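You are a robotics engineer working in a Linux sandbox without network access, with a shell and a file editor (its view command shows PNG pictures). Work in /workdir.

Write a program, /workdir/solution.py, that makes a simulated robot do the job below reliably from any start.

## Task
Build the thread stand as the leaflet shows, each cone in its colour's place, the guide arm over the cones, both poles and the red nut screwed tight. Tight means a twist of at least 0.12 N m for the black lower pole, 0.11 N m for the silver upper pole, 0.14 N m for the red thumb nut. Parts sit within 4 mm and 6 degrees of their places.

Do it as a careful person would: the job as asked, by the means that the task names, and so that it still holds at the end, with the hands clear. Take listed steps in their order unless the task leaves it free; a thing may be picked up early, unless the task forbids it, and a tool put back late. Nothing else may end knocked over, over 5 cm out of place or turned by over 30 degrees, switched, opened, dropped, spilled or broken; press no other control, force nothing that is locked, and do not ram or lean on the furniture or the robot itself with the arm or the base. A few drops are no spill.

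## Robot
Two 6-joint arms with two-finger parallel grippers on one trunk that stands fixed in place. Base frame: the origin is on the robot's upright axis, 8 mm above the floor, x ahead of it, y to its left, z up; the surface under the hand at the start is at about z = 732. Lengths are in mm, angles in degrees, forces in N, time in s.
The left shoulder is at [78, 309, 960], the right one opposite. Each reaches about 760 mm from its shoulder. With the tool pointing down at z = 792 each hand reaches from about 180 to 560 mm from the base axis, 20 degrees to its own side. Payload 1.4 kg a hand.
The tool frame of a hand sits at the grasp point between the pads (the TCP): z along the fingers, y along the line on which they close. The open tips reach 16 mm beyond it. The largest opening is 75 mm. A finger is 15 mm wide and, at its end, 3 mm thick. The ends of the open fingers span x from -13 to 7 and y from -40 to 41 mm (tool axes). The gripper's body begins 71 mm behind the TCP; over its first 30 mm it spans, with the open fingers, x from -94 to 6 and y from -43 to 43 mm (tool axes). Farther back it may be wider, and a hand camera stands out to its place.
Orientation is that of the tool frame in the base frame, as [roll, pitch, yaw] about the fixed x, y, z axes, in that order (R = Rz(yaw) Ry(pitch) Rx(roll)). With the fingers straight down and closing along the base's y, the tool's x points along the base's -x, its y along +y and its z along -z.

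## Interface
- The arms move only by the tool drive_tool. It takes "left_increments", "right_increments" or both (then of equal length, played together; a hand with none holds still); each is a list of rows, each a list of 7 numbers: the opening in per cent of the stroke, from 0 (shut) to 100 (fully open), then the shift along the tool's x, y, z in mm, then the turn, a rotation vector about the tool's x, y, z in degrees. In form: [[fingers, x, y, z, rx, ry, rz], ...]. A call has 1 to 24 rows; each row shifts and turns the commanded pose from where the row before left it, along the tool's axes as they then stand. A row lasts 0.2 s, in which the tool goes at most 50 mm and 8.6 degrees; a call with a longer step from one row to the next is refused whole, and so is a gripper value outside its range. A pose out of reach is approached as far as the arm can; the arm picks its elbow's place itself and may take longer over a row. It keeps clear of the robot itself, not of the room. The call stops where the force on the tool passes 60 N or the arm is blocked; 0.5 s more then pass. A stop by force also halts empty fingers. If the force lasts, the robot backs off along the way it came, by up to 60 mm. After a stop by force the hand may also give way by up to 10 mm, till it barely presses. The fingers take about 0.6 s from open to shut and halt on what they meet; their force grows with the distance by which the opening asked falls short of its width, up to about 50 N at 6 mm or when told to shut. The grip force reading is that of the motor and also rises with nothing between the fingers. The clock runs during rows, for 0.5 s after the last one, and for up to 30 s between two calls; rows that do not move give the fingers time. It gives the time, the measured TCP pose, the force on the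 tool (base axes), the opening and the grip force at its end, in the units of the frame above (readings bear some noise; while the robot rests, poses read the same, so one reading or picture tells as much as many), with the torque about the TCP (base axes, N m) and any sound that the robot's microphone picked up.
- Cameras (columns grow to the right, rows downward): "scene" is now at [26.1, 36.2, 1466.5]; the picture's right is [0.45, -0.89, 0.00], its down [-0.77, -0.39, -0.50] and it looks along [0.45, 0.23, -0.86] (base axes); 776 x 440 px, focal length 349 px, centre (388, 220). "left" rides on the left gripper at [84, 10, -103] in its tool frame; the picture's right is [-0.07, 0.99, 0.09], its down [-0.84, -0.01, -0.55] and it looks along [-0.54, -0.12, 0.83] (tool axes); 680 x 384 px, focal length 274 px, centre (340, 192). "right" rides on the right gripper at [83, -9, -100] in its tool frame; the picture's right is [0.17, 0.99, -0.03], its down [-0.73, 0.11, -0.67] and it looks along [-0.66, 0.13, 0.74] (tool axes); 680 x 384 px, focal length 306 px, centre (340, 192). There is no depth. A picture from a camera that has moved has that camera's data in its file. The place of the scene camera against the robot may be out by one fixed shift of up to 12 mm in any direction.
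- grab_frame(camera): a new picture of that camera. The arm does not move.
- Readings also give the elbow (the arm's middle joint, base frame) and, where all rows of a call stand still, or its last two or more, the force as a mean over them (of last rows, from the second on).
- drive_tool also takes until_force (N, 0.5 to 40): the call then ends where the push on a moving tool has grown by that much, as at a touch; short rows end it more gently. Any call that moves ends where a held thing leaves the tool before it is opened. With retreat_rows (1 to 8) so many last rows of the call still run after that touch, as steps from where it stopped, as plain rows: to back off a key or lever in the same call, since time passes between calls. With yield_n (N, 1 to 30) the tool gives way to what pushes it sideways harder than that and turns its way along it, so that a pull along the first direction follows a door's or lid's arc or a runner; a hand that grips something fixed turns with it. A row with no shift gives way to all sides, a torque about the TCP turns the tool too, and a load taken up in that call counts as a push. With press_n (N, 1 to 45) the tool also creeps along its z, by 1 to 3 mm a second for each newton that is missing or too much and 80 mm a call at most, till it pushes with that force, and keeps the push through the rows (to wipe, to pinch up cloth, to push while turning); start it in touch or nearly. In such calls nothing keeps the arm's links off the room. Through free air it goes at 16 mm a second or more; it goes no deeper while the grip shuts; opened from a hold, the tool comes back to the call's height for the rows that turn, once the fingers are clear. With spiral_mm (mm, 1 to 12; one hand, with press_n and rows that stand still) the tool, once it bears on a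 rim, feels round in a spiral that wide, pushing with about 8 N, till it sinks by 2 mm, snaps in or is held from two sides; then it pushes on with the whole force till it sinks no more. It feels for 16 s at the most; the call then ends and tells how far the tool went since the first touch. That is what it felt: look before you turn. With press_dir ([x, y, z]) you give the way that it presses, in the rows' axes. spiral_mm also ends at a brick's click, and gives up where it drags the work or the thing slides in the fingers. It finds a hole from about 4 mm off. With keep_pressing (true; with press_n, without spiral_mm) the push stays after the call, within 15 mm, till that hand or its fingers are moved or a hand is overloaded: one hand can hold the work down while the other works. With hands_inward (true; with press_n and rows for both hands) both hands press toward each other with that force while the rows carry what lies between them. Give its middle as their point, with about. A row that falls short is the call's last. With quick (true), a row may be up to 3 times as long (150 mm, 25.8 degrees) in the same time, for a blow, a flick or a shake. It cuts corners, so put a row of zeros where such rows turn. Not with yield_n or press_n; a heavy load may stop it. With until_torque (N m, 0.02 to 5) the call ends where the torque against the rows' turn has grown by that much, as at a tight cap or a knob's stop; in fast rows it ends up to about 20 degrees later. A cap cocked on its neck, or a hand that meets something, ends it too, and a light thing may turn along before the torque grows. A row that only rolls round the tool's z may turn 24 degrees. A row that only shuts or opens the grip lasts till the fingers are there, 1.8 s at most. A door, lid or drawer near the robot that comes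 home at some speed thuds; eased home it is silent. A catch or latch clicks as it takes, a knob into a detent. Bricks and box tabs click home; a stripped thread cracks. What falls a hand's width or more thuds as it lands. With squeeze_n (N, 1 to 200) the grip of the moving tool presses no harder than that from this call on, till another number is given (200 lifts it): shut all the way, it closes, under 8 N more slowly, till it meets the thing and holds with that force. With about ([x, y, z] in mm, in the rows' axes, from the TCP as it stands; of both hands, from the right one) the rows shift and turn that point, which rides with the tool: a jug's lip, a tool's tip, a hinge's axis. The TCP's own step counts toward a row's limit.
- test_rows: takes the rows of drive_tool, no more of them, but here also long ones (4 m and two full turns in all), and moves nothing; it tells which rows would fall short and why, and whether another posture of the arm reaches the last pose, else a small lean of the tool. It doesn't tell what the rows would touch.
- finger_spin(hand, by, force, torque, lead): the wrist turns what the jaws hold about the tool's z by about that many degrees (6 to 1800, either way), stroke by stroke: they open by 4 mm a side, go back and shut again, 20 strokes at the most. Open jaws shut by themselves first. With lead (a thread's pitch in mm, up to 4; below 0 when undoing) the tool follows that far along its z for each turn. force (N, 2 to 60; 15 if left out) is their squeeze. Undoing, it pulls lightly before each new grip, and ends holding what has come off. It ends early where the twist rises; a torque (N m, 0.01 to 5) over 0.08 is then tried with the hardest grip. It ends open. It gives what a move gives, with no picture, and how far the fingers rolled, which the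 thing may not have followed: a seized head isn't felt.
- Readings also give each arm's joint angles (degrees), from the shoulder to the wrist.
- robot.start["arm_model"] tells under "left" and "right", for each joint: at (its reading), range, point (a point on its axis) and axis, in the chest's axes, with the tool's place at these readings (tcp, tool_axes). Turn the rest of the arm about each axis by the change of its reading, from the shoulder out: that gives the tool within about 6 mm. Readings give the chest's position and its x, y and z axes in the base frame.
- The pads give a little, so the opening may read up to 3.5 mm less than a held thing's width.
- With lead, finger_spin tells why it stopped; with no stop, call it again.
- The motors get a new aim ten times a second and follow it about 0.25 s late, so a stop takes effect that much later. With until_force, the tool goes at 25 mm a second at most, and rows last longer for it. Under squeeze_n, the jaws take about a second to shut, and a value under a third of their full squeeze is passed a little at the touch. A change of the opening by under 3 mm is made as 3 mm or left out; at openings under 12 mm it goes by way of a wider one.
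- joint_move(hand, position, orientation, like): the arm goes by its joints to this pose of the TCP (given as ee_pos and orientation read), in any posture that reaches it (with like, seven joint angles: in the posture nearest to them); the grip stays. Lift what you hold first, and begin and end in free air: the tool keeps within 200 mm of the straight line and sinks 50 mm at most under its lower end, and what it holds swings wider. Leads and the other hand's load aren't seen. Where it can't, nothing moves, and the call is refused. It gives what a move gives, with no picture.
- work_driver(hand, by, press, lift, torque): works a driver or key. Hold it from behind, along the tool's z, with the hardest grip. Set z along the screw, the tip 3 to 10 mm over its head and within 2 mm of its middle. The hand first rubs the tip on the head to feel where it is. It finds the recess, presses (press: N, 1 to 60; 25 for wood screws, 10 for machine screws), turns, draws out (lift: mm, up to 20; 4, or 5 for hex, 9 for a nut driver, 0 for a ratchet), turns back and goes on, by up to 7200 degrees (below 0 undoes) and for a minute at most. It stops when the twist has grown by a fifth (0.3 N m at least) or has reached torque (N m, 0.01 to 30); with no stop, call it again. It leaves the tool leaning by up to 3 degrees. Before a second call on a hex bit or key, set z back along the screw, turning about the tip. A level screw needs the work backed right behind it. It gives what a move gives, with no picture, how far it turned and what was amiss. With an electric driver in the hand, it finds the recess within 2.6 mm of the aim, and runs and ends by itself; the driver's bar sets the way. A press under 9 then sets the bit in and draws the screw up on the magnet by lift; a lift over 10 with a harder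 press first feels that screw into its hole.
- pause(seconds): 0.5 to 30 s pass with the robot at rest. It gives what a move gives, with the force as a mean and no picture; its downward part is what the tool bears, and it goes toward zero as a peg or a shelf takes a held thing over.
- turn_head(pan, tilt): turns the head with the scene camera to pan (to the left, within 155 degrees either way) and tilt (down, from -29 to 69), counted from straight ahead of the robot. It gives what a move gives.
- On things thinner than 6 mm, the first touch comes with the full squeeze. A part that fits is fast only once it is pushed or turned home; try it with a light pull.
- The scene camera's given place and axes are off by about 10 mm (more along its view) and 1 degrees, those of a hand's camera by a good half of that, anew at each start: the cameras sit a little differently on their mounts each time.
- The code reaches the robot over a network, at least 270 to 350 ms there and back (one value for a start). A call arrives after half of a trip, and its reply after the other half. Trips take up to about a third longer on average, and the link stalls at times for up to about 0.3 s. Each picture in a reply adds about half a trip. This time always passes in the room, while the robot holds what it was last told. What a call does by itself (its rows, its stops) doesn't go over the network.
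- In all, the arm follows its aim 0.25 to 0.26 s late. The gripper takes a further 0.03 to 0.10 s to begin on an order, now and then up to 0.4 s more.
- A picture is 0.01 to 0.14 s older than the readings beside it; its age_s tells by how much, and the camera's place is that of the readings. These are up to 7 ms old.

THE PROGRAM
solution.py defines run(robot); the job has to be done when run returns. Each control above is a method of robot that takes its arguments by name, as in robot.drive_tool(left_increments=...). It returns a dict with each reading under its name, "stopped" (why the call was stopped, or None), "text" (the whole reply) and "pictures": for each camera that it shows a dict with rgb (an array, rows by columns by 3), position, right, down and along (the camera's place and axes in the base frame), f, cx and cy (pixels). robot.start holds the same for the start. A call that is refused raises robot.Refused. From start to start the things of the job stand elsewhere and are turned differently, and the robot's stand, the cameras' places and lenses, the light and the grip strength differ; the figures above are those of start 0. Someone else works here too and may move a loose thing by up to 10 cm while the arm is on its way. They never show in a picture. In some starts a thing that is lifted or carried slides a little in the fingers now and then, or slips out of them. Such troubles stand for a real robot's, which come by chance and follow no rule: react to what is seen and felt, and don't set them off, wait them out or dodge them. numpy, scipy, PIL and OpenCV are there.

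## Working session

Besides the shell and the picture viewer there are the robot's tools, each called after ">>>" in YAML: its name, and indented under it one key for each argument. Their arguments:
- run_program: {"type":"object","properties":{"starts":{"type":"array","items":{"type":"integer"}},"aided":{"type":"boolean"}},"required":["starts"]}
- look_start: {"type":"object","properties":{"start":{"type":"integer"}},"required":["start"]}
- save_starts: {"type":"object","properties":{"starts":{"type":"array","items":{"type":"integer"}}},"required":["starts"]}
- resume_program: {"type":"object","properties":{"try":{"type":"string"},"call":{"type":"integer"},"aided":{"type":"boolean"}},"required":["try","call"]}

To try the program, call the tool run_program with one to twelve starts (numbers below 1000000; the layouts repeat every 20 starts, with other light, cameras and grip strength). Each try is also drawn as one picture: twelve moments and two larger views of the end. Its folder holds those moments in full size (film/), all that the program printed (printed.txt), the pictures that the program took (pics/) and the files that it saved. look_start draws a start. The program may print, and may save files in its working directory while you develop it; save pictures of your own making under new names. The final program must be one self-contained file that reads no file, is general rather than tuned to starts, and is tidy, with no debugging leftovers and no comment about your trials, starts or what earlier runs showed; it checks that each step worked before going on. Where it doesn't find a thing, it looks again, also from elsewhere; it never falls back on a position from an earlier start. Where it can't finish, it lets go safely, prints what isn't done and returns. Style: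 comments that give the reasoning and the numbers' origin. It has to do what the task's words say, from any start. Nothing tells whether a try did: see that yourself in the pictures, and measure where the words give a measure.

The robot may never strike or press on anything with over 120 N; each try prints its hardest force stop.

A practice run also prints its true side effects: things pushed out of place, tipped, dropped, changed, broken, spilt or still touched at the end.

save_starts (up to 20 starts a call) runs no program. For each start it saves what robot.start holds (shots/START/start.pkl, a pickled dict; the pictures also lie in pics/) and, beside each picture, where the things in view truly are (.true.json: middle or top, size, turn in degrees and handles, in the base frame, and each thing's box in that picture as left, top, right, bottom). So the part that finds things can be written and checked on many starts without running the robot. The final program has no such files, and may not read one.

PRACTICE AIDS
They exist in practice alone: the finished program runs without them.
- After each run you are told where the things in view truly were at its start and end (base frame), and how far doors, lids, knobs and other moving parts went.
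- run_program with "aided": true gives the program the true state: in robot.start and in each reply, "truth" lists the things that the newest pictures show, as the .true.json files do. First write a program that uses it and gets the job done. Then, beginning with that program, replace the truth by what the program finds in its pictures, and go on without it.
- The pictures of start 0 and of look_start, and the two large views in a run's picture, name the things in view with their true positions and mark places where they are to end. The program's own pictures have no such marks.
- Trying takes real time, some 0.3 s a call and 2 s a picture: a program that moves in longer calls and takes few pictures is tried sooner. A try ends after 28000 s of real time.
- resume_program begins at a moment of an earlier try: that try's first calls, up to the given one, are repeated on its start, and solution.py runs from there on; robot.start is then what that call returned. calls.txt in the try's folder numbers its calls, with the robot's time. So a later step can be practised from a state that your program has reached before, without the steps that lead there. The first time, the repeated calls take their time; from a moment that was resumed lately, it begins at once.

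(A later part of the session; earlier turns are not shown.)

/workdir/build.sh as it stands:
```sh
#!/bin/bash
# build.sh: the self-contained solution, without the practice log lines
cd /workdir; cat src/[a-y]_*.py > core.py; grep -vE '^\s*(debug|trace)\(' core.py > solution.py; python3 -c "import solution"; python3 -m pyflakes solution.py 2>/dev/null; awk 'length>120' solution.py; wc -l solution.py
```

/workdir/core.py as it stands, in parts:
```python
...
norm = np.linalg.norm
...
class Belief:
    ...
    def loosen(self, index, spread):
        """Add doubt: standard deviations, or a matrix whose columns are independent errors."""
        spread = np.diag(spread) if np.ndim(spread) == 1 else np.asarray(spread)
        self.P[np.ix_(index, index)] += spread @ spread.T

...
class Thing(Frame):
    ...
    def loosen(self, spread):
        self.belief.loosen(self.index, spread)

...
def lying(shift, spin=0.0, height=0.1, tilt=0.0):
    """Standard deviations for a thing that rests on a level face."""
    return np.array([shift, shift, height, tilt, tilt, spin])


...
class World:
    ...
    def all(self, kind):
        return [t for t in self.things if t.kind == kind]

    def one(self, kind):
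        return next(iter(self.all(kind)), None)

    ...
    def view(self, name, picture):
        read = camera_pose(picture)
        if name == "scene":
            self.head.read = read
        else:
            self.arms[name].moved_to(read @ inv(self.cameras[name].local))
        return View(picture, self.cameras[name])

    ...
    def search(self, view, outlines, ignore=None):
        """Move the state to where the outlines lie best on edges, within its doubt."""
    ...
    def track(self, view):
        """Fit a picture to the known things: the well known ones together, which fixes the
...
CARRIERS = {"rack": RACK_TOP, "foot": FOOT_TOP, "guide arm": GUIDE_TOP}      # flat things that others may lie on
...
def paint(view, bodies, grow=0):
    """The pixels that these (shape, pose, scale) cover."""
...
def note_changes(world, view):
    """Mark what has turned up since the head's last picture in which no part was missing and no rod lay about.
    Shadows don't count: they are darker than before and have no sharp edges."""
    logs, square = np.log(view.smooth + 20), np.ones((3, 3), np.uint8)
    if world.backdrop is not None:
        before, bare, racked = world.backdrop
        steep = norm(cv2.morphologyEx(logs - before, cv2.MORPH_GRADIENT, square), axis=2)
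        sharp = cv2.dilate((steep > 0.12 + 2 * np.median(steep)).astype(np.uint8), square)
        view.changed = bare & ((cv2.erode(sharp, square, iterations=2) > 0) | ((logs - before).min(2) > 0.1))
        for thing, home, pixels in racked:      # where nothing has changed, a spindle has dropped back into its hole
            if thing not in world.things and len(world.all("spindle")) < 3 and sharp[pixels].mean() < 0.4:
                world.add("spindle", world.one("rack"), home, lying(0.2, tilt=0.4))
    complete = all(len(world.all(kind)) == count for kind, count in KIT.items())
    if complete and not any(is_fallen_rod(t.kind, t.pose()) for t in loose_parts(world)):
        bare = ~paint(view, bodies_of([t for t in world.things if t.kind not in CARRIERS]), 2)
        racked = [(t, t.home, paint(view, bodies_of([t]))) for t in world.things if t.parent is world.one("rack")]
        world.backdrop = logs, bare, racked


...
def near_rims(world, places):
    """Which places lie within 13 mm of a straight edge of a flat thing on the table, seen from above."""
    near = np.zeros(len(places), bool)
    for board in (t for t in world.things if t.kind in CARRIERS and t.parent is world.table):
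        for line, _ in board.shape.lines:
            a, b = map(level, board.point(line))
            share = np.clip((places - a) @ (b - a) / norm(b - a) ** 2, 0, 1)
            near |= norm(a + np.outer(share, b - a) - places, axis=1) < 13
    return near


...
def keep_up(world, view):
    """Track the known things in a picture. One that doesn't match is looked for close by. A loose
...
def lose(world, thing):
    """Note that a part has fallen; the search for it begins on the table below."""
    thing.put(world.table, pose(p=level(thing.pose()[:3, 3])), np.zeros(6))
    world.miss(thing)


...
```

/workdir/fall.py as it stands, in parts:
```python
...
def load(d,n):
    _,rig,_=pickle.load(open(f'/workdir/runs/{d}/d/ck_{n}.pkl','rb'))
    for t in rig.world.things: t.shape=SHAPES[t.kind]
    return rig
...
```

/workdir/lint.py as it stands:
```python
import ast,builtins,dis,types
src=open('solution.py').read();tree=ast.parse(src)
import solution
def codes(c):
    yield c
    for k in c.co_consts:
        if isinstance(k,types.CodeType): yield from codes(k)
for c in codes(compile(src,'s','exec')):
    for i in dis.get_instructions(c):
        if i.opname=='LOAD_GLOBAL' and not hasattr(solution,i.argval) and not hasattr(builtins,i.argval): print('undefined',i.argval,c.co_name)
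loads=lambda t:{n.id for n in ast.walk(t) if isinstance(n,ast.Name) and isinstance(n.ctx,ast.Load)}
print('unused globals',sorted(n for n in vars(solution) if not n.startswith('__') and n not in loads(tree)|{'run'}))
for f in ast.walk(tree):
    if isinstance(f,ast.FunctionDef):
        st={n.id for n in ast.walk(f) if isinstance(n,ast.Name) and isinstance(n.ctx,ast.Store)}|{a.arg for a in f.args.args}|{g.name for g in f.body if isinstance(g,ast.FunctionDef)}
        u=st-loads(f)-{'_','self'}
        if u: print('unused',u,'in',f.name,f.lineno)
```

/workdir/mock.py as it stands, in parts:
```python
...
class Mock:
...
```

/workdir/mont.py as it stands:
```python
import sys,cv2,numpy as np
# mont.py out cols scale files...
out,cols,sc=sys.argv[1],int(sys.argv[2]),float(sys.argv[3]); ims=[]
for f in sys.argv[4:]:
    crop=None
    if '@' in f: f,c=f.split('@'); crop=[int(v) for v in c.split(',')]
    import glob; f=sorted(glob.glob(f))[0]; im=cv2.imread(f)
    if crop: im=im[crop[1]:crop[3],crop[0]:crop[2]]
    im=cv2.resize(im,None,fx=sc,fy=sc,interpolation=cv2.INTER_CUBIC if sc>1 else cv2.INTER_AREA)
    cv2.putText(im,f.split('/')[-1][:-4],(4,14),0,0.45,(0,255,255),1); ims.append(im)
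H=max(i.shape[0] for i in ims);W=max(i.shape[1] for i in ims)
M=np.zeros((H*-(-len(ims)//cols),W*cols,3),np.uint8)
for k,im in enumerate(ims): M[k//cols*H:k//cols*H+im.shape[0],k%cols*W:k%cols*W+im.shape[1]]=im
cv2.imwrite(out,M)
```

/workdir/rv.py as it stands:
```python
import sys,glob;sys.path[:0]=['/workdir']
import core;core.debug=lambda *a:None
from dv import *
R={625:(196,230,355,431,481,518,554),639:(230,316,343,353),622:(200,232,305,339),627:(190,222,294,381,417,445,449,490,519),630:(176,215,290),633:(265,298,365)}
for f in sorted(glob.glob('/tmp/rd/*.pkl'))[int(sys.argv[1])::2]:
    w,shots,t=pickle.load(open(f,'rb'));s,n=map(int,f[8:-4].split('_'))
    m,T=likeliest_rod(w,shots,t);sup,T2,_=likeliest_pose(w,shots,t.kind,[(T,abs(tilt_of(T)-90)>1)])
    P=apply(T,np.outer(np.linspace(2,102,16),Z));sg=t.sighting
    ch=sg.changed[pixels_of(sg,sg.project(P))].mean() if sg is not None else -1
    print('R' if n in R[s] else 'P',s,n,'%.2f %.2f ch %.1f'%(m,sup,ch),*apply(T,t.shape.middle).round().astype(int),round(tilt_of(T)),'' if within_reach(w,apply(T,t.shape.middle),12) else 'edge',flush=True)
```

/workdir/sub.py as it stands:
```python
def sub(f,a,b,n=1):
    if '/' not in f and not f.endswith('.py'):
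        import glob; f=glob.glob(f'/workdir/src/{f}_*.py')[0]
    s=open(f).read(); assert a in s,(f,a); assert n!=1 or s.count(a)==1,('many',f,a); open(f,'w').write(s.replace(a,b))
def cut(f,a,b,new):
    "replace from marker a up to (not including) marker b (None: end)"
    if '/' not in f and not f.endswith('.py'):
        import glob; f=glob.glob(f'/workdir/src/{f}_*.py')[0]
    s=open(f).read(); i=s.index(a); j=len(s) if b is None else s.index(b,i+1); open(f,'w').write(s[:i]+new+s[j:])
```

View /workdir/chk0.png

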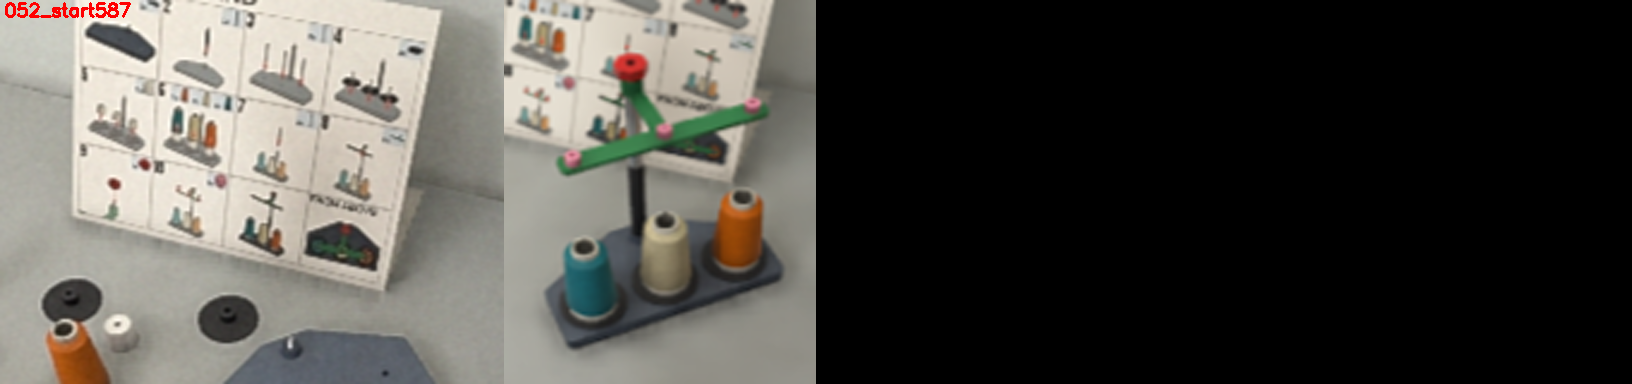

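View /workdir/m.png

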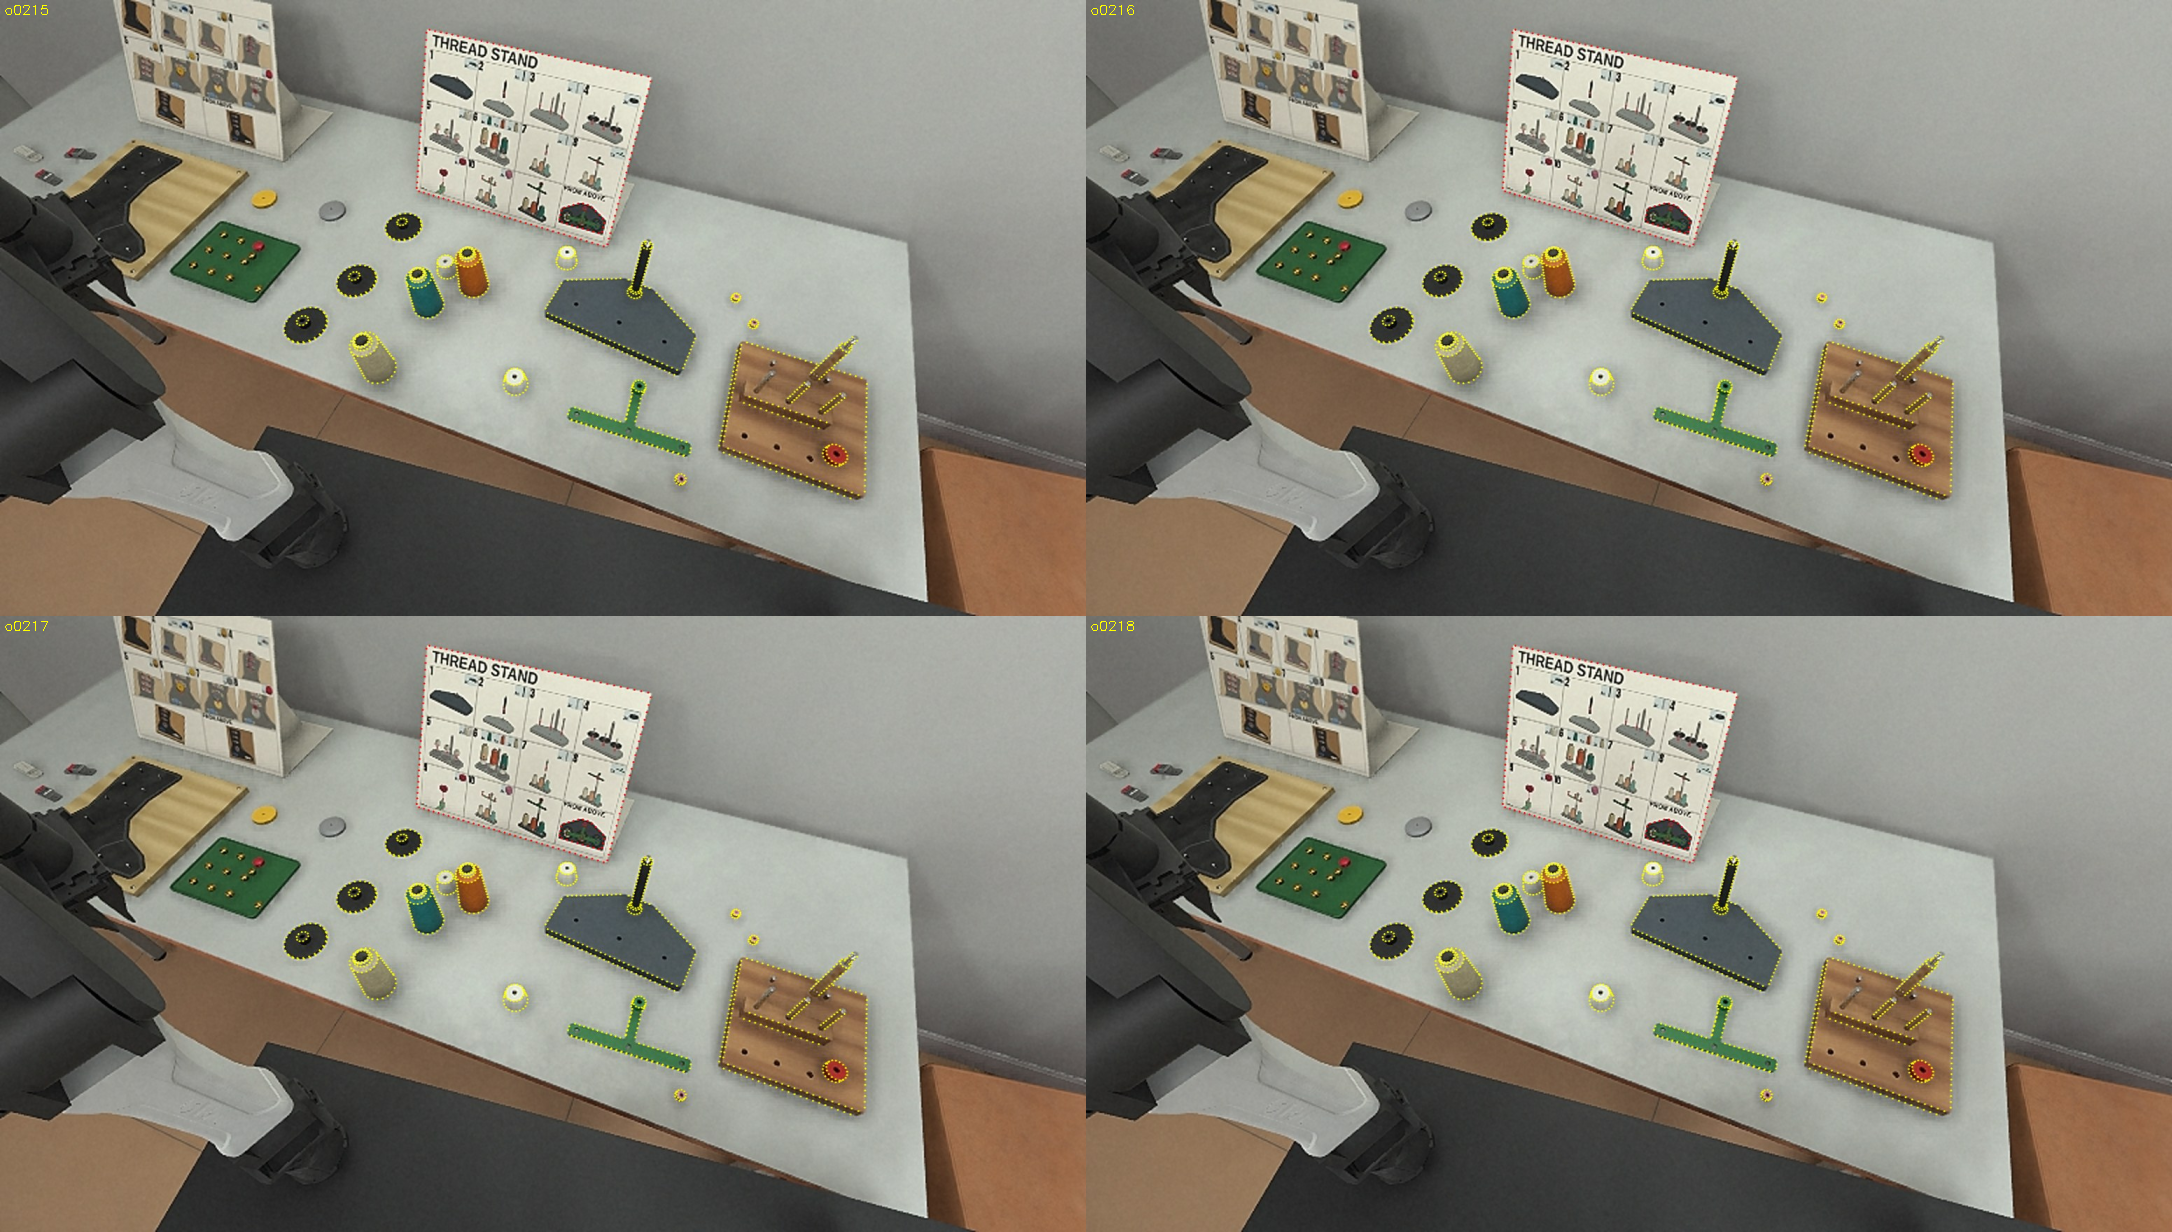

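```bash
cd /workdir && cat > rh.py <<'EOF'
import sys,glob,re;sys.path[:0]=['/workdir']
import core,mock;core.debug=lambda *a:None
from dv import *
for d in sys.argv[1:]:
    out=open(f'runs/{d}/d/out.txt').read();n0=int(re.search(r'(\d+) == done \d+ screw lower',out)[1]);n1=int(re.search(r'(\d+) DROP spindle',out)[1])
    n,rig,res=pickle.load(open(f'runs/{d}/d/ck_{n0}.pkl','rb'));w=rig.world;M=mock.Mock(d)
    pics=[(l[0],l[3]) for l in M.L if l[1]=='grab_frame' and l[2].get('camera')=='scene']
    a=[r for k,r in pics if k>n0][0];bs=[r for k,r in pics if k>n1][:2]
    v=w.view('scene',M.load(a)['pictures']['scene']);keep_up(w,v);note_changes(w,v);before,bare,racked=w.backdrop
    o=[[round(t.support,2) for t in w.all('spindle')]]
    rack=w.one('rack')
    for b in bs[:1]:
        v=w.view('scene',M.load(b)['pictures']['scene']);logs=np.log(v.smooth+20);sq=np.ones((3,3),np.uint8)
        steep=norm(cv2.morphologyEx(logs-before,cv2.MORPH_GRADIENT,sq),axis=2);sharp=cv2.dilate((steep>0.12+2*np.median(steep)).astype(np.uint8),sq)
        o.append([round(sharp[p].mean(),2) for _,_,p in racked]);o.append([round(norm(logs-before,axis=2)[p].mean(),2) for _,_,p in racked])
        for t in w.all('spindle'): t.loosen(lying(0.2,tilt=0.7))
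        w.track(v);o.append([round(t.support,2) for t in w.all('spindle')])
    print(d,*[name+' '+' '.join('%.2f'%x for x in r) for name,r in zip(('sup0','| sharp','| diff','| sup'),o)],flush=True)
EOF
export OMP_NUM_THREADS=1; (python3 rh.py $(ls runs | grep ^051) > o1.txt 2>&1 & python3 rh.py $(ls runs | grep ^050) > o2.txt 2>&1; wait); cat o1.txt o2.txt | cut -c1-130
```

```text
051_start622 sup0 1.00 1.00 0.94 | sharp 0.82 0.00 0.00 | diff 0.25 0.04 0.03 | sup 0.61 1.00 1.00
051_start625 sup0 0.94 1.00 1.00 | sharp 0.92 0.20 0.04 | diff 0.09 0.04 0.03 | sup 0.94 1.00 1.00
051_start628 sup0 1.00 1.00 0.83 | sharp 0.81 0.00 0.27 | diff 0.19 0.03 0.03 | sup 0.42 1.00 1.00
051_start636 sup0 1.00 0.93 1.00 | sharp 0.85 0.00 0.48 | diff 0.26 0.04 0.04 | sup 0.64 0.71 1.00
051_start639 sup0 0.83 1.00 1.00 | sharp 0.93 0.25 0.39 | diff 0.31 0.04 0.04 | sup 0.42 1.00 0.93
050_start622 sup0 0.94 1.00 1.00 | sharp 0.92 0.20 0.00 | diff 0.27 0.05 0.04 | sup 0.67 0.89 1.00
050_start625 sup0 0.94 1.00 0.88 | sharp 0.82 0.21 0.00 | diff 0.30 0.03 0.03 | sup 0.69 1.00 0.88
050_start627 sup0 0.94 1.00 1.00 | sharp 0.82 0.06 0.39 | diff 0.27 0.03 0.04 | sup 0.38 1.00 1.00
050_start630 sup0 1.00 1.00 1.00 | sharp 0.93 0.00 0.15 | diff 0.24 0.03 0.04 | sup 0.50 1.00 1.00
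050_start633 sup0 1.00 1.00 1.00 | sharp 0.90 0.41 0.46 | diff 0.31 0.05 0.05 | sup 0.28 1.00 1.00
050_start639 sup0 0.83 1.00 1.00 | sharp 0.91 0.49 0.19 | diff 0.27 0.06 0.05 | sup 0.42 1.00 1.00
```

```bash
cd /workdir && cat > /tmp/e.py <<'EOF'
from sub import *
sub('e','''        for thing, home, pixels in racked:      # where nothing has changed, a spindle has dropped back into its hole
            if thing not in world.things and len(world.all("spindle")) < 3 and sharp[pixels].mean() < 0.4:
''','''        # A spindle may drop back into its hole. Its pixels then differ by 0.09 at most, else by 0.19 at least.
        for home, pixels in racked:
            vacant = len(world.all("spindle")) < 3 and not any(t.home is home for t in world.things)
            if vacant and pixels.any() and norm(logs - before, axis=2)[pixels].mean() < 0.14:
''')
sub('e','[(t, t.home, paint(view','[(t.home, paint(view')
sub('e','''of a straight edge of a flat thing on the table, seen from above."""''','''of a straight edge of a thing on the table, seen from above."""''')
sub('e','''if t.kind in CARRIERS and t.parent is world.table):
        for line''','''if t.parent is world.table):
        for line''')
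EOF
PYTHONPATH=. python3 /tmp/e.py && ./build.sh && python3 lint.py && cat > rh2.py <<'EOF'
import sys,re;sys.path[:0]=['/workdir']
import core,mock;core.debug=lambda *a:None
from dv import *
for d in sys.argv[1:]:
    out=open(f'runs/{d}/d/out.txt').read();n0=int(re.search(r'(\d+) == done \d+ screw lower',out)[1]);n1=int(re.search(r'(\d+) DROP spindle',out)[1])
    n,rig,res=pickle.load(open(f'runs/{d}/d/ck_{n0}.pkl','rb'));w=rig.world;M=mock.Mock(d);w.backdrop=None
    pics=[(l[0],l[3]) for l in M.L if l[1]=='grab_frame' and l[2].get('camera')=='scene']
    def see(r):
        v=w.view('scene',M.load(r)['pictures']['scene']);keep_up(w,v);note_changes(w,v);return len(w.all('spindle'))
    see([r for k,r in pics if k>n0][0]);lose(w,w.one('spindle'))
    print(d[-3:],[see(r) for r in [r for k,r in pics if k>n1][:2]],end='; ')
EOF
export OMP_NUM_THREADS=1; (python3 rh2.py $(ls runs | grep ^051) > o1.txt 2>&1 & (python3 rv.py 0; python3 rv.py 1) > o2.txt 2>&1; wait); cat o1.txt | tail -3; echo; for k in R P; do grep ^$k o2.txt | awk '{print $4}' | sort -n | paste -s -d' '; done; grep -cE "debug|trace\(" solution.py
```

```text
3121 solution.py
unused globals []
622 [2, 2]; 625 [3, 3]; 628 [2, 2]; 636 [2, 2]; 639 [2, 2]; 
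0.44 0.49 0.50 0.52 0.54 0.55 0.57 0.59 0.62 0.62 0.63 0.66 0.66 0.69 0.71 0.71 0.72 0.73 0.73 0.74 0.75 0.84 0.88 0.90 0.95 1.01 1.02 1.05 1.10 1.11
0.20 0.22 0.23 0.23 0.23 0.23 0.26 0.28 0.28 0.29 0.30 0.30 0.31 0.31 0.32 0.33 0.34 0.34 0.38 0.39 0.41 0.42 0.43 0.44 0.45 0.47 0.62 0.65 0.66 0.67 0.68 0.71 0.72 0.73 0.84
0
```

```bash
cd /workdir && mkdir -p new53 && cp solution.py new53/ && cp -r src src_bak17 && rm -rf /tmp/rd && ls runs | grep -E "start(589|59[3-9]|60[01])$"
```

```text
(no output)
```

>>> run_program:
  starts: [589,593,594,595,596,597,598,599,600,601]

```text
start 589: the program ran to its end; ended at 2353 s after 1246 calls; force stops 0; side effects: none; picture: runs/053_start589/film.png
truly, at the start (base frame, mm): steel spindle middle [402.0, -232.0, 792.0], turned 156.0 degrees; black cone dish middle [482.0, 333.0, 741.0], turned -6.0 degrees; white cone centre middle [389.0, 195.0, 747.0], turned -46.0 degrees; teal thread cone middle [399.0, 285.0, 784.0], turned 149.0 degrees; steel spindle middle [428.0, -271.0, 792.0], turned 55.0 degrees; black cone dish middle [499.0, 459.0, 741.0], turned -153.0 degrees; white cone centre middle [450.0, 171.0, 747.0], turned -21.0 degrees; cream thread cone middle [611.0, 352.0, 784.0], turned -34.0 degrees; steel spindle middle [455.0, -310.0, 792.0], turned -60.0 degrees; black cone dish middle [698.0, 483.0, 741.0], turned 43.0 degrees; white cone centre middle [338.0, 372.0, 747.0], turned -76.0 degrees; orange thread cone middle [641.0, 248.0, 784.0], turned -106.0 degrees; green guide arm middle [329.0, 43.0, 742.0], turned -94.0 degrees; pink thread eyelet middle [448.0, 50.0, 739.0], turned -179.0 degrees; pink thread eyelet middle [627.0, -187.0, 739.0], turned -50.0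 degrees; black lower pole middle [505.0, -280.0, 818.0], turned -146.0 degrees
truly, at the end (base frame, mm): black cone dish middle [515.0, 97.0, 760.0], turned 37.0 degrees; teal thread cone middle [516.0, 97.0, 807.0], turned 123.0 degrees; black cone dish middle [521.0, -68.0, 760.0], turned 170.0 degrees; cream thread cone middle [518.0, 12.0, 807.0], turned -71.0 degrees; black cone dish middle [517.0, 14.0, 760.0], turned -3.0 degrees; orange thread cone middle [522.0, -67.0, 807.0], turned -142.0 degrees; green guide arm middle [553.0, 16.0, 987.0], turned -88.0 degrees; pink thread eyelet middle [515.0, 97.0, 985.0], turned 165.0 degrees; pink thread eyelet middle [520.0, -68.0, 985.0], turned -171.0 degrees; pink thread eyelet middle [517.0, 15.0, 985.0], turned 3.0 degrees; black lower pole middle [590.0, 17.0, 825.0], turned 22.0 degrees; silver upper pole middle [590.0, 17.0, 943.0], turned -87.0 degrees; red thumb nut middle [589.0, 17.0, 1005.0], turned 137.0 degrees; red ankle cap middle [494.0, 724.0, 742.0], turned -131.0 degrees; green rivet tray middle [476.0, 767.0, 737.0], turned -131.0 degrees
The thread stand is built. Tightened to: lower pole 0.29 N m, nut 0.41 N m, upper pole 0.44 N m.

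start 593: the program ran to its end; ended at 2480 s after 1367 calls; force stops 0; side effects: none; picture: runs/053_start593/film.png
truly, at the start (base frame, mm): steel spindle middle [470.0, -41.0, 803.0], turned -175.0 degrees; black cone dish middle [328.0, 587.0, 751.0], turned 171.0 degrees; white cone centre middle [433.0, 673.0, 756.0], turned 167.0 degrees; teal thread cone middle [709.0, 256.0, 796.0], turned -74.0 degrees; steel spindle middle [473.0, -90.0, 803.0], turned -115.0 degrees; black cone dish middle [469.0, 501.0, 751.0], turned 163.0 degrees; white cone centre middle [488.0, 368.0, 756.0], turned -90.0 degrees; cream thread cone middle [387.0, 477.0, 796.0], turned 12.0 degrees; steel spindle middle [476.0, -139.0, 803.0], turned 179.0 degrees; black cone dish middle [598.0, 608.0, 751.0], turned -153.0 degrees; white cone centre middle [594.0, 405.0, 756.0], turned 87.0 degrees; orange thread cone middle [325.0, 406.0, 796.0], turned 49.0 degrees; green guide arm middle [396.0, 144.0, 752.0], turned -79.0 degrees; pink thread eyelet middle [698.0, 159.0, 749.0], turned 58.0 degrees; pink thread eyelet middle [678.0, 5.0, 749.0], turned 152.0 degrees; pink thread eyelet middle [343.0, 55.0, 749.0], turned -133.0 degrees
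truly, at the end (base frame, mm): black cone dish middle [585.0, 259.0, 770.0], turned 113.0 degrees; teal thread cone middle [586.0, 259.0, 819.0], turned -63.0 degrees; black cone dish middle [544.0, 184.0, 770.0], turned -165.0 degrees; cream thread cone middle [546.0, 185.0, 819.0], turned -26.0 degrees; black cone dish middle [503.0, 108.0, 770.0], turned 148.0 degrees; orange thread cone middle [501.0, 108.0, 819.0], turned -22.0 degrees; green guide arm middle [577.0, 166.0, 1007.0], turned -119.0 degrees; pink thread eyelet middle [586.0, 260.0, 1004.0], turned 60.0 degrees; pink thread eyelet middle [503.0, 109.0, 1004.0], turned 164.0 degrees; pink thread eyelet middle [544.0, 184.0, 1004.0], turned -102.0 degrees; black lower pole middle [610.0, 148.0, 839.0], turned 60.0 degrees; silver upper pole middle [610.0, 148.0, 960.0], turned 32.0 degrees; red thumb nut middle [610.0, 148.0, 1025.0], turned -138.0 degrees; brass rivet cap middle [355.0, 808.0, 751.0], turned -131.0 degrees; brass rivet cap middle [322.0, 837.0, 751.0], turned -131.0 degrees; red ankle cap middle [415.0, 810.0, 751.0], turned -131.0 degrees
The thread stand is built. Tightened to: lower pole 0.35 N m, nut 0.35 N m, upper pole 0.30 N m.

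start 594: the program ran to its end; ended at 5500 s after 2469 calls; force stops 0; side effects: none; picture: runs/053_start594/film.png
truly, at the start (base frame, mm): steel spindle middle [463.0, -120.0, 802.0], turned 57.0 degrees; black cone dish middle [400.0, 579.0, 749.0], turned -41.0 degrees; white cone centre middle [359.0, 279.0, 755.0], turned -6.0 degrees; teal thread cone middle [523.0, 342.0, 794.0], turned 151.0 degrees; steel spindle middle [462.0, -169.0, 802.0], turned -26.0 degrees; black cone dish middle [543.0, 527.0, 749.0], turned -122.0 degrees; white cone centre middle [419.0, 303.0, 755.0], turned 40.0 degrees; cream thread cone middle [655.0, 365.0, 794.0], turned -108.0 degrees; steel spindle middle [460.0, -218.0, 802.0], turned 67.0 degrees; black cone dish middle [644.0, 472.0, 749.0], turned 171.0 degrees; white cone centre middle [667.0, 655.0, 755.0], turned 145.0 degrees; orange thread cone middle [371.0, 421.0, 794.0], turned -132.0 degrees; green guide arm middle [387.0, 95.0, 750.0], turned -78.0 degrees; pink thread eyelet middle [388.0, -48.0, 747.0], turned 61.0 degrees; pink thread eyelet middle [584.0, -29.0, 747.0], turned -73.0 degrees; pink thread eyelet middle [608.0, -309.0, 747.0], turned 32.0 degrees
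truly, at the end (base frame, mm): black cone dish middle [670.0, 58.0, 769.0], turned -72.0 degrees; teal thread cone middle [549.0, 183.0, 818.0], turned 134.0 degrees; black cone dish middle [611.0, 121.0, 769.0], turned -119.0 degrees; cream thread cone middle [611.0, 122.0, 818.0], turned -104.0 degrees; black cone dish middle [550.0, 182.0, 769.0], turned 134.0 degrees; orange thread cone middle [670.0, 57.0, 818.0], turned 151.0 degrees; green guide arm middle [638.0, 147.0, 1005.0], turned -45.0 degrees; pink thread eyelet middle [388.0, -48.0, 747.0], turned 61.0 degrees; pink thread eyelet middle [584.0, -29.0, 747.0], turned -73.0 degrees; pink thread eyelet middle [330.0, -360.0, 747.0], turned 9.0 degrees; black lower pole middle [665.0, 173.0, 837.0], turned -159.0 degrees; silver upper pole middle [665.0, 173.0, 959.0], turned -108.0 degrees; red thumb nut middle [664.0, 173.0, 1023.0], turned -110.0 degrees
Trying again: out of the left arm's reach
Trying again: no hand can bring the eyelet to its seat
Trying again: the eyelet doesn't get to its seat
Trying again: the eyelet doesn't get to its seat
Trying again: the eyelet doesn't get to its seat
Trying again: the eyelet doesn't get to its seat
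Trying again: the eyelet doesn't get to its seat
Trying again: the eyelet doesn't get to its seat
Stopped: the eyelet doesn't get to its seat. Not done: the eyelets, the last check.

start 595: the program ran to its end; ended at 2480 s after 1339 calls; force stops 0; side effects: none; picture: runs/053_start595/film.png
truly, at the start (base frame, mm): steel spindle middle [500.0, -165.0, 810.0], turned -109.0 degrees; black cone dish middle [540.0, 399.0, 757.0], turned -123.0 degrees; white cone centre middle [415.0, 352.0, 763.0], turned 101.0 degrees; teal thread cone middle [401.0, 579.0, 802.0], turned 87.0 degrees; steel spindle middle [478.0, -209.0, 810.0], turned -40.0 degrees; black cone dish middle [504.0, 548.0, 757.0], turned -85.0 degrees; white cone centre middle [639.0, 342.0, 763.0], turned -108.0 degrees; orange thread cone middle [627.0, 649.0, 802.0], turned -81.0 degrees; steel spindle middle [456.0, -252.0, 810.0], turned -169.0 degrees; black cone dish middle [623.0, 522.0, 757.0], turned -100.0 degrees; white cone centre middle [675.0, -25.0, 763.0], turned -13.0 degrees; cream thread cone middle [395.0, 449.0, 802.0], turned 155.0 degrees; green guide arm middle [387.0, 153.0, 758.0], turned -95.0 degrees; pink thread eyelet middle [383.0, -31.0, 755.0], turned 106.0 degrees; pink thread eyelet middle [666.0, -161.0, 755.0], turned 121.0 degrees; pink thread eyelet middle [538.0, -133.0, 755.0], turned 84.0 degrees
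truly, at the end (base frame, mm): black cone dish middle [524.0, 40.0, 777.0], turned 145.0 degrees; teal thread cone middle [586.0, 198.0, 826.0], turned 35.0 degrees; black cone dish middle [588.0, 199.0, 777.0], turned -127.0 degrees; orange thread cone middle [557.0, 119.0, 826.0], turned -132.0 degrees; black cone dish middle [556.0, 120.0, 777.0], turned 177.0 degrees; cream thread cone middle [525.0, 40.0, 826.0], turned 101.0 degrees; green guide arm middle [590.0, 106.0, 1012.0], turned -112.0 degrees; pink thread eyelet middle [555.0, 121.0, 1010.0], turned 144.0 degrees; pink thread eyelet middle [523.0, 40.0, 1010.0], turned -158.0 degrees; pink thread eyelet middle [588.0, 200.0, 1010.0], turned 88.0 degrees; black lower pole middle [625.0, 92.0, 845.0], turned -28.0 degrees; silver upper pole middle [625.0, 92.0, 966.0], turned 100.0 degrees; red thumb nut middle [625.0, 92.0, 1031.0], turned 16.0 degrees; brass rivet cap middle [442.0, 779.0, 758.0], turned -91.0 degrees
The thread stand is built. Tightened to: lower pole 0.23 N m, nut 0.28 N m, upper pole 0.26 N m.

start 596: the program ran to its end; ended at 2423 s after 1299 calls; force stops 0; side effects: none; picture: runs/053_start596/film.png
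truly, at the start (base frame, mm): steel spindle middle [406.0, -238.0, 796.0], turned 84.0 degrees; black cone dish middle [458.0, 491.0, 746.0], turned 2.0 degrees; white cone centre middle [321.0, 210.0, 751.0], turned 70.0 degrees; teal thread cone middle [474.0, 324.0, 789.0], turned -180.0 degrees; steel spindle middle [401.0, -284.0, 796.0], turned 19.0 degrees; black cone dish middle [555.0, 508.0, 746.0], turned -103.0 degrees; white cone centre middle [498.0, 259.0, 751.0], turned -35.0 degrees; cream thread cone middle [593.0, 172.0, 789.0], turned -53.0 degrees; steel spindle middle [396.0, -331.0, 796.0], turned -53.0 degrees; black cone dish middle [565.0, 389.0, 746.0], turned -118.0 degrees; white cone centre middle [571.0, 278.0, 751.0], turned -170.0 degrees; orange thread cone middle [349.0, 359.0, 789.0], turned -83.0 degrees; green guide arm middle [308.0, 3.0, 747.0], turned -95.0 degrees; pink thread eyelet middle [301.0, 1.0, 749.0], turned 31.0 degrees; pink thread eyelet middle [431.0, -440.0, 744.0], turned 84.0 degrees; pink thread eyelet middle [352.0, -146.0, 744.0], turned 129.0 degrees
truly, at the end (base frame, mm): black cone dish middle [505.0, 27.0, 764.0], turned -46.0 degrees; teal thread cone middle [504.0, 28.0, 812.0], turned 142.0 degrees; black cone dish middle [506.0, -56.0, 764.0], turned -152.0 degrees; cream thread cone middle [507.0, -57.0, 812.0], turned -62.0 degrees; black cone dish middle [510.0, -139.0, 764.0], turned -116.0 degrees; orange thread cone middle [512.0, -140.0, 812.0], turned -142.0 degrees; green guide arm middle [543.0, -55.0, 992.0], turned -88.0 degrees; pink thread eyelet middle [509.0, -138.0, 989.0], turned -7.0 degrees; pink thread eyelet middle [507.0, -56.0, 989.0], turned 105.0 degrees;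 pink thread eyelet middle [504.0, 27.0, 989.0], turned 161.0 degrees; black lower pole middle [579.0, -54.0, 830.0], turned 129.0 degrees; silver upper pole middle [579.0, -54.0, 947.0], turned 156.0 degrees; red thumb nut middle [579.0, -54.0, 1009.0], turned 24.0 degrees; green rivet tray middle [442.0, 672.0, 742.0], turned -92.0 degrees; red ankle cap middle [483.0, 647.0, 746.0], turned -92.0 degrees; parts rack middle [401.0, -308.0, 760.0], turned -96.0 degrees
The thread stand is built. Tightened to: lower pole 0.72 N m, nut 0.46 N m, upper pole 0.59 N m.

start 597: the program ran to its end; ended at 2507 s after 1397 calls; force stops 0; side effects: none; picture: runs/053_start597/film.png
truly, at the start (base frame, mm): steel spindle middle [481.0, -47.0, 796.0], turned 157.0 degrees; black cone dish middle [420.0, 570.0, 744.0], turned 3.0 degrees; white cone centre middle [471.0, 417.0, 750.0], turned 171.0 degrees; cream thread cone middle [397.0, 414.0, 788.0], turned 84.0 degrees; steel spindle middle [483.0, -94.0, 796.0], turned -171.0 degrees; black cone dish middle [545.0, 663.0, 744.0], turned 176.0 degrees; white cone centre middle [521.0, 520.0, 750.0], turned 61.0 degrees; orange thread cone middle [710.0, 350.0, 788.0], turned 49.0 degrees; steel spindle middle [485.0, -142.0, 796.0], turned 92.0 degrees; black cone dish middle [653.0, 494.0, 744.0], turned -42.0 degrees; white cone centre middle [681.0, 118.0, 750.0], turned -76.0 degrees; teal thread cone middle [555.0, 417.0, 788.0], turned -36.0 degrees; green guide arm middle [376.0, 160.0, 745.0], turned -88.0 degrees; pink thread eyelet middle [366.0, 72.0, 743.0], turned 16.0 degrees; pink thread eyelet middle [451.0, 22.0, 743.0], turned 100.0 degrees; black lower pole middle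 [562.0, -86.0, 822.0], turned 81.0 degrees
truly, at the end (base frame, mm): black cone dish middle [540.0, 132.0, 764.0], turned -76.0 degrees; cream thread cone middle [594.0, 293.0, 811.0], turned 46.0 degrees; black cone dish middle [566.0, 213.0, 764.0], turned 107.0 degrees; orange thread cone middle [567.0, 213.0, 811.0], turned 19.0 degrees; black cone dish middle [592.0, 293.0, 764.0], turned -29.0 degrees; teal thread cone middle [540.0, 133.0, 811.0], turned -83.0 degrees; green guide arm middle [601.0, 201.0, 995.0], turned -107.0 degrees; pink thread eyelet middle [541.0, 131.0, 992.0], turned 49.0 degrees; pink thread eyelet middle [566.0, 212.0, 992.0], turned 132.0 degrees; black lower pole middle [636.0, 190.0, 830.0], turned 54.0 degrees; silver upper pole middle [636.0, 190.0, 949.0], turned -103.0 degrees; red thumb nut middle [636.0, 190.0, 1012.0], turned -178.0 degrees
The thread stand is built. Tightened to: lower pole 0.24 N m, nut 0.35 N m, upper pole 0.22 N m.

start 598: the program ran to its end; ended at 2360 s after 1260 calls; force stops 0; side effects: none; picture: runs/053_start598/film.png
truly, at the start (base frame, mm): steel spindle middle [345.0, -260.0, 807.0], turned 9.0 degrees; black cone dish middle [277.0, 486.0, 756.0], turned -124.0 degrees; white cone centre middle [258.0, 139.0, 762.0], turned -104.0 degrees; teal thread cone middle [393.0, 463.0, 799.0], turned -7.0 degrees; steel spindle middle [328.0, -304.0, 807.0], turned -158.0 degrees; black cone dish middle [284.0, 293.0, 756.0], turned -130.0 degrees; white cone centre middle [475.0, 222.0, 762.0], turned -66.0 degrees; orange thread cone middle [503.0, 344.0, 799.0], turned -158.0 degrees; steel spindle middle [312.0, -348.0, 807.0], turned -89.0 degrees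; black cone dish middle [558.0, 414.0, 756.0], turned 173.0 degrees; white cone centre middle [379.0, 354.0, 762.0], turned 43.0 degrees; cream thread cone middle [192.0, 330.0, 799.0], turned 136.0 degrees; green guide arm middle [239.0, -66.0, 757.0], turned 139.0 degrees; pink thread eyelet middle [279.0, 65.0, 754.0], turned -135.0 degrees; pink thread eyelet middle [524.0, -321.0, 754.0], turned -90.0 degrees; pink thread eyelet middle [535.0, -149.0, 754.0], turned 26.0 degrees
truly, at the end (base frame, mm): black cone dish middle [406.0, 71.0, 775.0], turned 95.0 degrees; teal thread cone middle [407.0, 71.0, 822.0], turned -67.0 degrees; black cone dish middle [421.0, -10.0, 775.0], turned 160.0 degrees; orange thread cone middle [420.0, -9.0, 822.0], turned 162.0 degrees; black cone dish middle [437.0, -91.0, 775.0], turned -156.0 degrees; cream thread cone middle [436.0, -91.0, 822.0], turned 36.0 degrees; green guide arm middle [457.0, -4.0, 1001.0], turned -79.0 degrees; pink thread eyelet middle [422.0, -11.0, 999.0], turned -116.0 degrees; pink thread eyelet middle [438.0, -92.0, 999.0], turned -70.0 degrees; pink thread eyelet middle [406.0, 70.0, 999.0], turned 56.0 degrees; black lower pole middle [493.0, 3.0, 840.0], turned 10.0 degrees; silver upper pole middle [493.0, 3.0, 957.0], turned -118.0 degrees; red thumb nut middle [492.0, 3.0, 1019.0], turned -1.0 degrees; brass rivet cap middle [292.0, 731.0, 756.0], turned -123.0 degrees; brass rivet cap middle [259.0, 753.0, 756.0], turned -123.0 degrees; brass rivet cap middle [315.0, 765.0, 756.0], turned -123.0 degrees
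Trying again: the eyelet is no longer where it was
The thread stand is built. Tightened to: lower pole 0.21 N m, upper pole 0.21 N m, nut 0.29 N m.

start 599: the program ran to its end; ended at 2546 s after 1458 calls; force stops 0; side effects: none; picture: runs/053_start599/film.png
truly, at the start (base frame, mm): steel spindle middle [519.0, -103.0, 802.0], turned -3.0 degrees; black cone dish middle [361.0, 664.0, 750.0], turned -102.0 degrees; white cone centre middle [393.0, 487.0, 756.0], turned 83.0 degrees; teal thread cone middle [584.0, 381.0, 795.0], turned -135.0 degrees; steel spindle middle [492.0, -143.0, 802.0], turned 81.0 degrees; black cone dish middle [508.0, 627.0, 750.0], turned 48.0 degrees; white cone centre middle [332.0, 412.0, 756.0], turned 69.0 degrees; cream thread cone middle [483.0, 488.0, 795.0], turned -46.0 degrees; steel spindle middle [465.0, -183.0, 802.0], turned -13.0 degrees; black cone dish middle [627.0, 657.0, 750.0], turned 119.0 degrees; white cone centre middle [421.0, 408.0, 756.0], turned -96.0 degrees; orange thread cone middle [580.0, 475.0, 795.0], turned -75.0 degrees; green guide arm middle [339.0, 258.0, 751.0], turned -95.0 degrees; pink thread eyelet middle [557.0, -52.0, 748.0], turned -53.0 degrees; pink thread eyelet middle [355.0, 55.0, 748.0], turned -7.0 degrees; pink thread eyelet middle [300.0, -26.0, 748.0], turned -60.0 degrees
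truly, at the end (base frame, mm): black cone dish middle [581.0, 81.0, 769.0], turned -140.0 degrees; teal thread cone middle [466.0, 205.0, 818.0], turned -162.0 degrees; black cone dish middle [523.0, 143.0, 769.0], turned 29.0 degrees; cream thread cone middle [525.0, 143.0, 818.0], turned -83.0 degrees; black cone dish middle [466.0, 205.0, 769.0], turned 71.0 degrees; orange thread cone middle [583.0, 81.0, 818.0], turned -123.0 degrees; green guide arm middle [550.0, 169.0, 1003.0], turned -47.0 degrees; pink thread eyelet middle [466.0, 206.0, 1000.0], turned -70.0 degrees; pink thread eyelet middle [523.0, 144.0, 1000.0], turned 16.0 degrees; pink thread eyelet middle [581.0, 82.0, 1000.0], turned -37.0 degrees; black lower pole middle [577.0, 194.0, 837.0], turned -22.0 degrees; silver upper pole middle [577.0, 194.0, 957.0], turned -131.0 degrees; red thumb nut middle [577.0, 194.0, 1021.0], turned 128.0 degrees
Trying again: the upper pole isn't between the fingers
The thread stand is built. Tightened to: lower pole 0.55 N m, nut 0.41 N m, upper pole 0.60 N m.

start 600: the program ran to its end; ended at 2455 s after 1349 calls; force stops 0; side effects: none; picture: runs/053_start600/film.png
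truly, at the start (base frame, mm): steel spindle middle [493.0, -98.0, 792.0], turned -142.0 degrees; black cone dish middle [275.0, 515.0, 740.0], turned 13.0 degrees; white cone centre middle [302.0, 310.0, 746.0], turned 131.0 degrees; teal thread cone middle [412.0, 394.0, 784.0], turned -138.0 degrees; steel spindle middle [491.0, -145.0, 792.0], turned 8.0 degrees; black cone dish middle [434.0, 552.0, 740.0], turned -176.0 degrees; white cone centre middle [626.0, 305.0, 746.0], turned 83.0 degrees; orange thread cone middle [499.0, 386.0, 784.0], turned 168.0 degrees; steel spindle middle [489.0, -193.0, 792.0], turned -153.0 degrees; black cone dish middle [568.0, 515.0, 740.0], turned 115.0 degrees; white cone centre middle [572.0, 684.0, 746.0], turned 36.0 degrees; cream thread cone middle [337.0, 412.0, 784.0], turned -96.0 degrees; green guide arm middle [390.0, 30.0, 741.0], turned -104.0 degrees; pink thread eyelet middle [638.0, -120.0, 739.0], turned 45.0 degrees; pink thread eyelet middle [440.0, -313.0, 739.0], turned -61.0 degrees; pink thread eyelet middle [288.0, -6.0, 739.0], turned 115.0 degrees
truly, at the end (base frame, mm): black cone dish middle [520.0, 95.0, 759.0], turned 3.0 degrees; teal thread cone middle [488.0, 261.0, 807.0], turned -167.0 degrees; black cone dish middle [490.0, 260.0, 759.0], turned 145.0 degrees; orange thread cone middle [505.0, 177.0, 807.0], turned 129.0 degrees; black cone dish middle [505.0, 177.0, 759.0], turned 84.0 degrees; cream thread cone middle [522.0, 96.0, 807.0], turned -154.0 degrees; green guide arm middle [541.0, 184.0, 990.0], turned -80.0 degrees; pink thread eyelet middle [490.0, 260.0, 988.0], turned 109.0 degrees; pink thread eyelet middle [520.0, 95.0, 988.0], turned 9.0 degrees; pink thread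 eyelet middle [505.0, 178.0, 988.0], turned 156.0 degrees; black lower pole middle [577.0, 191.0, 826.0], turned -168.0 degrees; silver upper pole middle [577.0, 191.0, 945.0], turned -55.0 degrees; red thumb nut middle [577.0, 191.0, 1008.0], turned -48.0 degrees; brass rivet cap middle [286.0, 773.0, 741.0], turned -132.0 degrees; red ankle cap middle [345.0, 776.0, 741.0], turned -132.0 degrees; brass rivet cap middle [314.0, 804.0, 741.0], turned -132.0 degrees
Trying again: the eyelet is no longer where it was
The thread stand is built. Tightened to: lower pole 0.43 N m, nut 0.42 N m, upper pole 0.46 N m.

start 601: the program ran to its end; ended at 5909 s after 3732 calls; force stops 0; side effects: none; picture: runs/053_start601/film.png
truly, at the start (base frame, mm): steel spindle middle [485.0, -87.0, 792.0], turned -9.0 degrees; black cone dish middle [287.0, 704.0, 741.0], turned -115.0 degrees; white cone centre middle [353.0, 371.0, 747.0], turned 149.0 degrees; teal thread cone middle [276.0, 382.0, 784.0], turned -53.0 degrees; steel spindle middle [505.0, -130.0, 792.0], turned 1.0 degrees; black cone dish middle [494.0, 706.0, 741.0], turned 12.0 degrees; white cone centre middle [666.0, 202.0, 747.0], turned -164.0 degrees; cream thread cone middle [464.0, 428.0, 784.0], turned 108.0 degrees; steel spindle middle [524.0, -173.0, 792.0], turned 74.0 degrees; black cone dish middle [469.0, 583.0, 741.0], turned -77.0 degrees; white cone centre middle [268.0, 522.0, 747.0], turned 1.0 degrees; orange thread cone middle [324.0, 460.0, 784.0], turned 92.0 degrees; green guide arm middle [329.0, 194.0, 742.0], turned 90.0 degrees; pink thread eyelet middle [591.0, 38.0, 739.0], turned -14.0 degrees; pink thread eyelet middle [369.0, 13.0, 739.0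], turned -57.0 degrees; pink thread eyelet middle [316.0, -72.0, 739.0], turned -15.0 degrees
truly, at the end (base frame, mm): black cone dish middle [548.0, 27.0, 776.0], turned 127.0 degrees; teal thread cone middle [620.0, 182.0, 810.0], turned -156.0 degrees; black cone dish middle [582.0, 102.0, 769.0], turned -55.0 degrees; cream thread cone middle [586.0, 107.0, 816.0], turned 47.0 degrees; black cone dish middle [616.0, 177.0, 763.0], turned -100.0 degrees; orange thread cone middle [552.0, 31.0, 822.0], turned 8.0 degrees; green guide arm middle [624.0, 107.0, 994.0], turned -122.0 degrees; black lower pole middle [650.0, 76.0, 835.0], turned -4.0 degrees; silver upper pole middle [653.0, 84.0, 951.0], turned 9.0 degrees
Trying again: the spindle has turned in the fingers
Trying again: the spindle doesn't find its seat
Trying again: the spindle slipped out of the fingers
Trying again: the spindle doesn't find its seat
Trying again: the dish doesn't find its seat
Trying again: the dish doesn't find its seat
Trying again: the dish doesn't find its seat
Trying again: the dish doesn't find its seat
Trying again: the centre doesn't find its seat
Trying again: the nut doesn't find its seat
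Trying again: the nut doesn't show in its seat
Trying again: the nut doesn't show in its seat
Trying again: no loose nut can be found
Trying again: no loose nut can be found
Trying again: no loose nut can be found
Trying again: no loose nut can be found
Stopped: no loose nut can be found. Not done: the nut, the eyelets, the last check.
```

```bash
cd /workdir; python3 chk.py 053; ls runs/053_start601/film; python3 mont.py m.png 3 0.62 $(ls runs/053_start601/film/* | head -3) $(ls runs/053_start594/film/* | head -6 | sed -n '1p;2p;6p')
```

```text
00_0s.png
01_3781s.png
02_4507s.png
03_5162s.png
04_5511s.png
05_5591s.png
06_5600s.png
07_5677s.png
08_5755s.png
09_5831s.png
10_5834s.png
11_5909s.png
```

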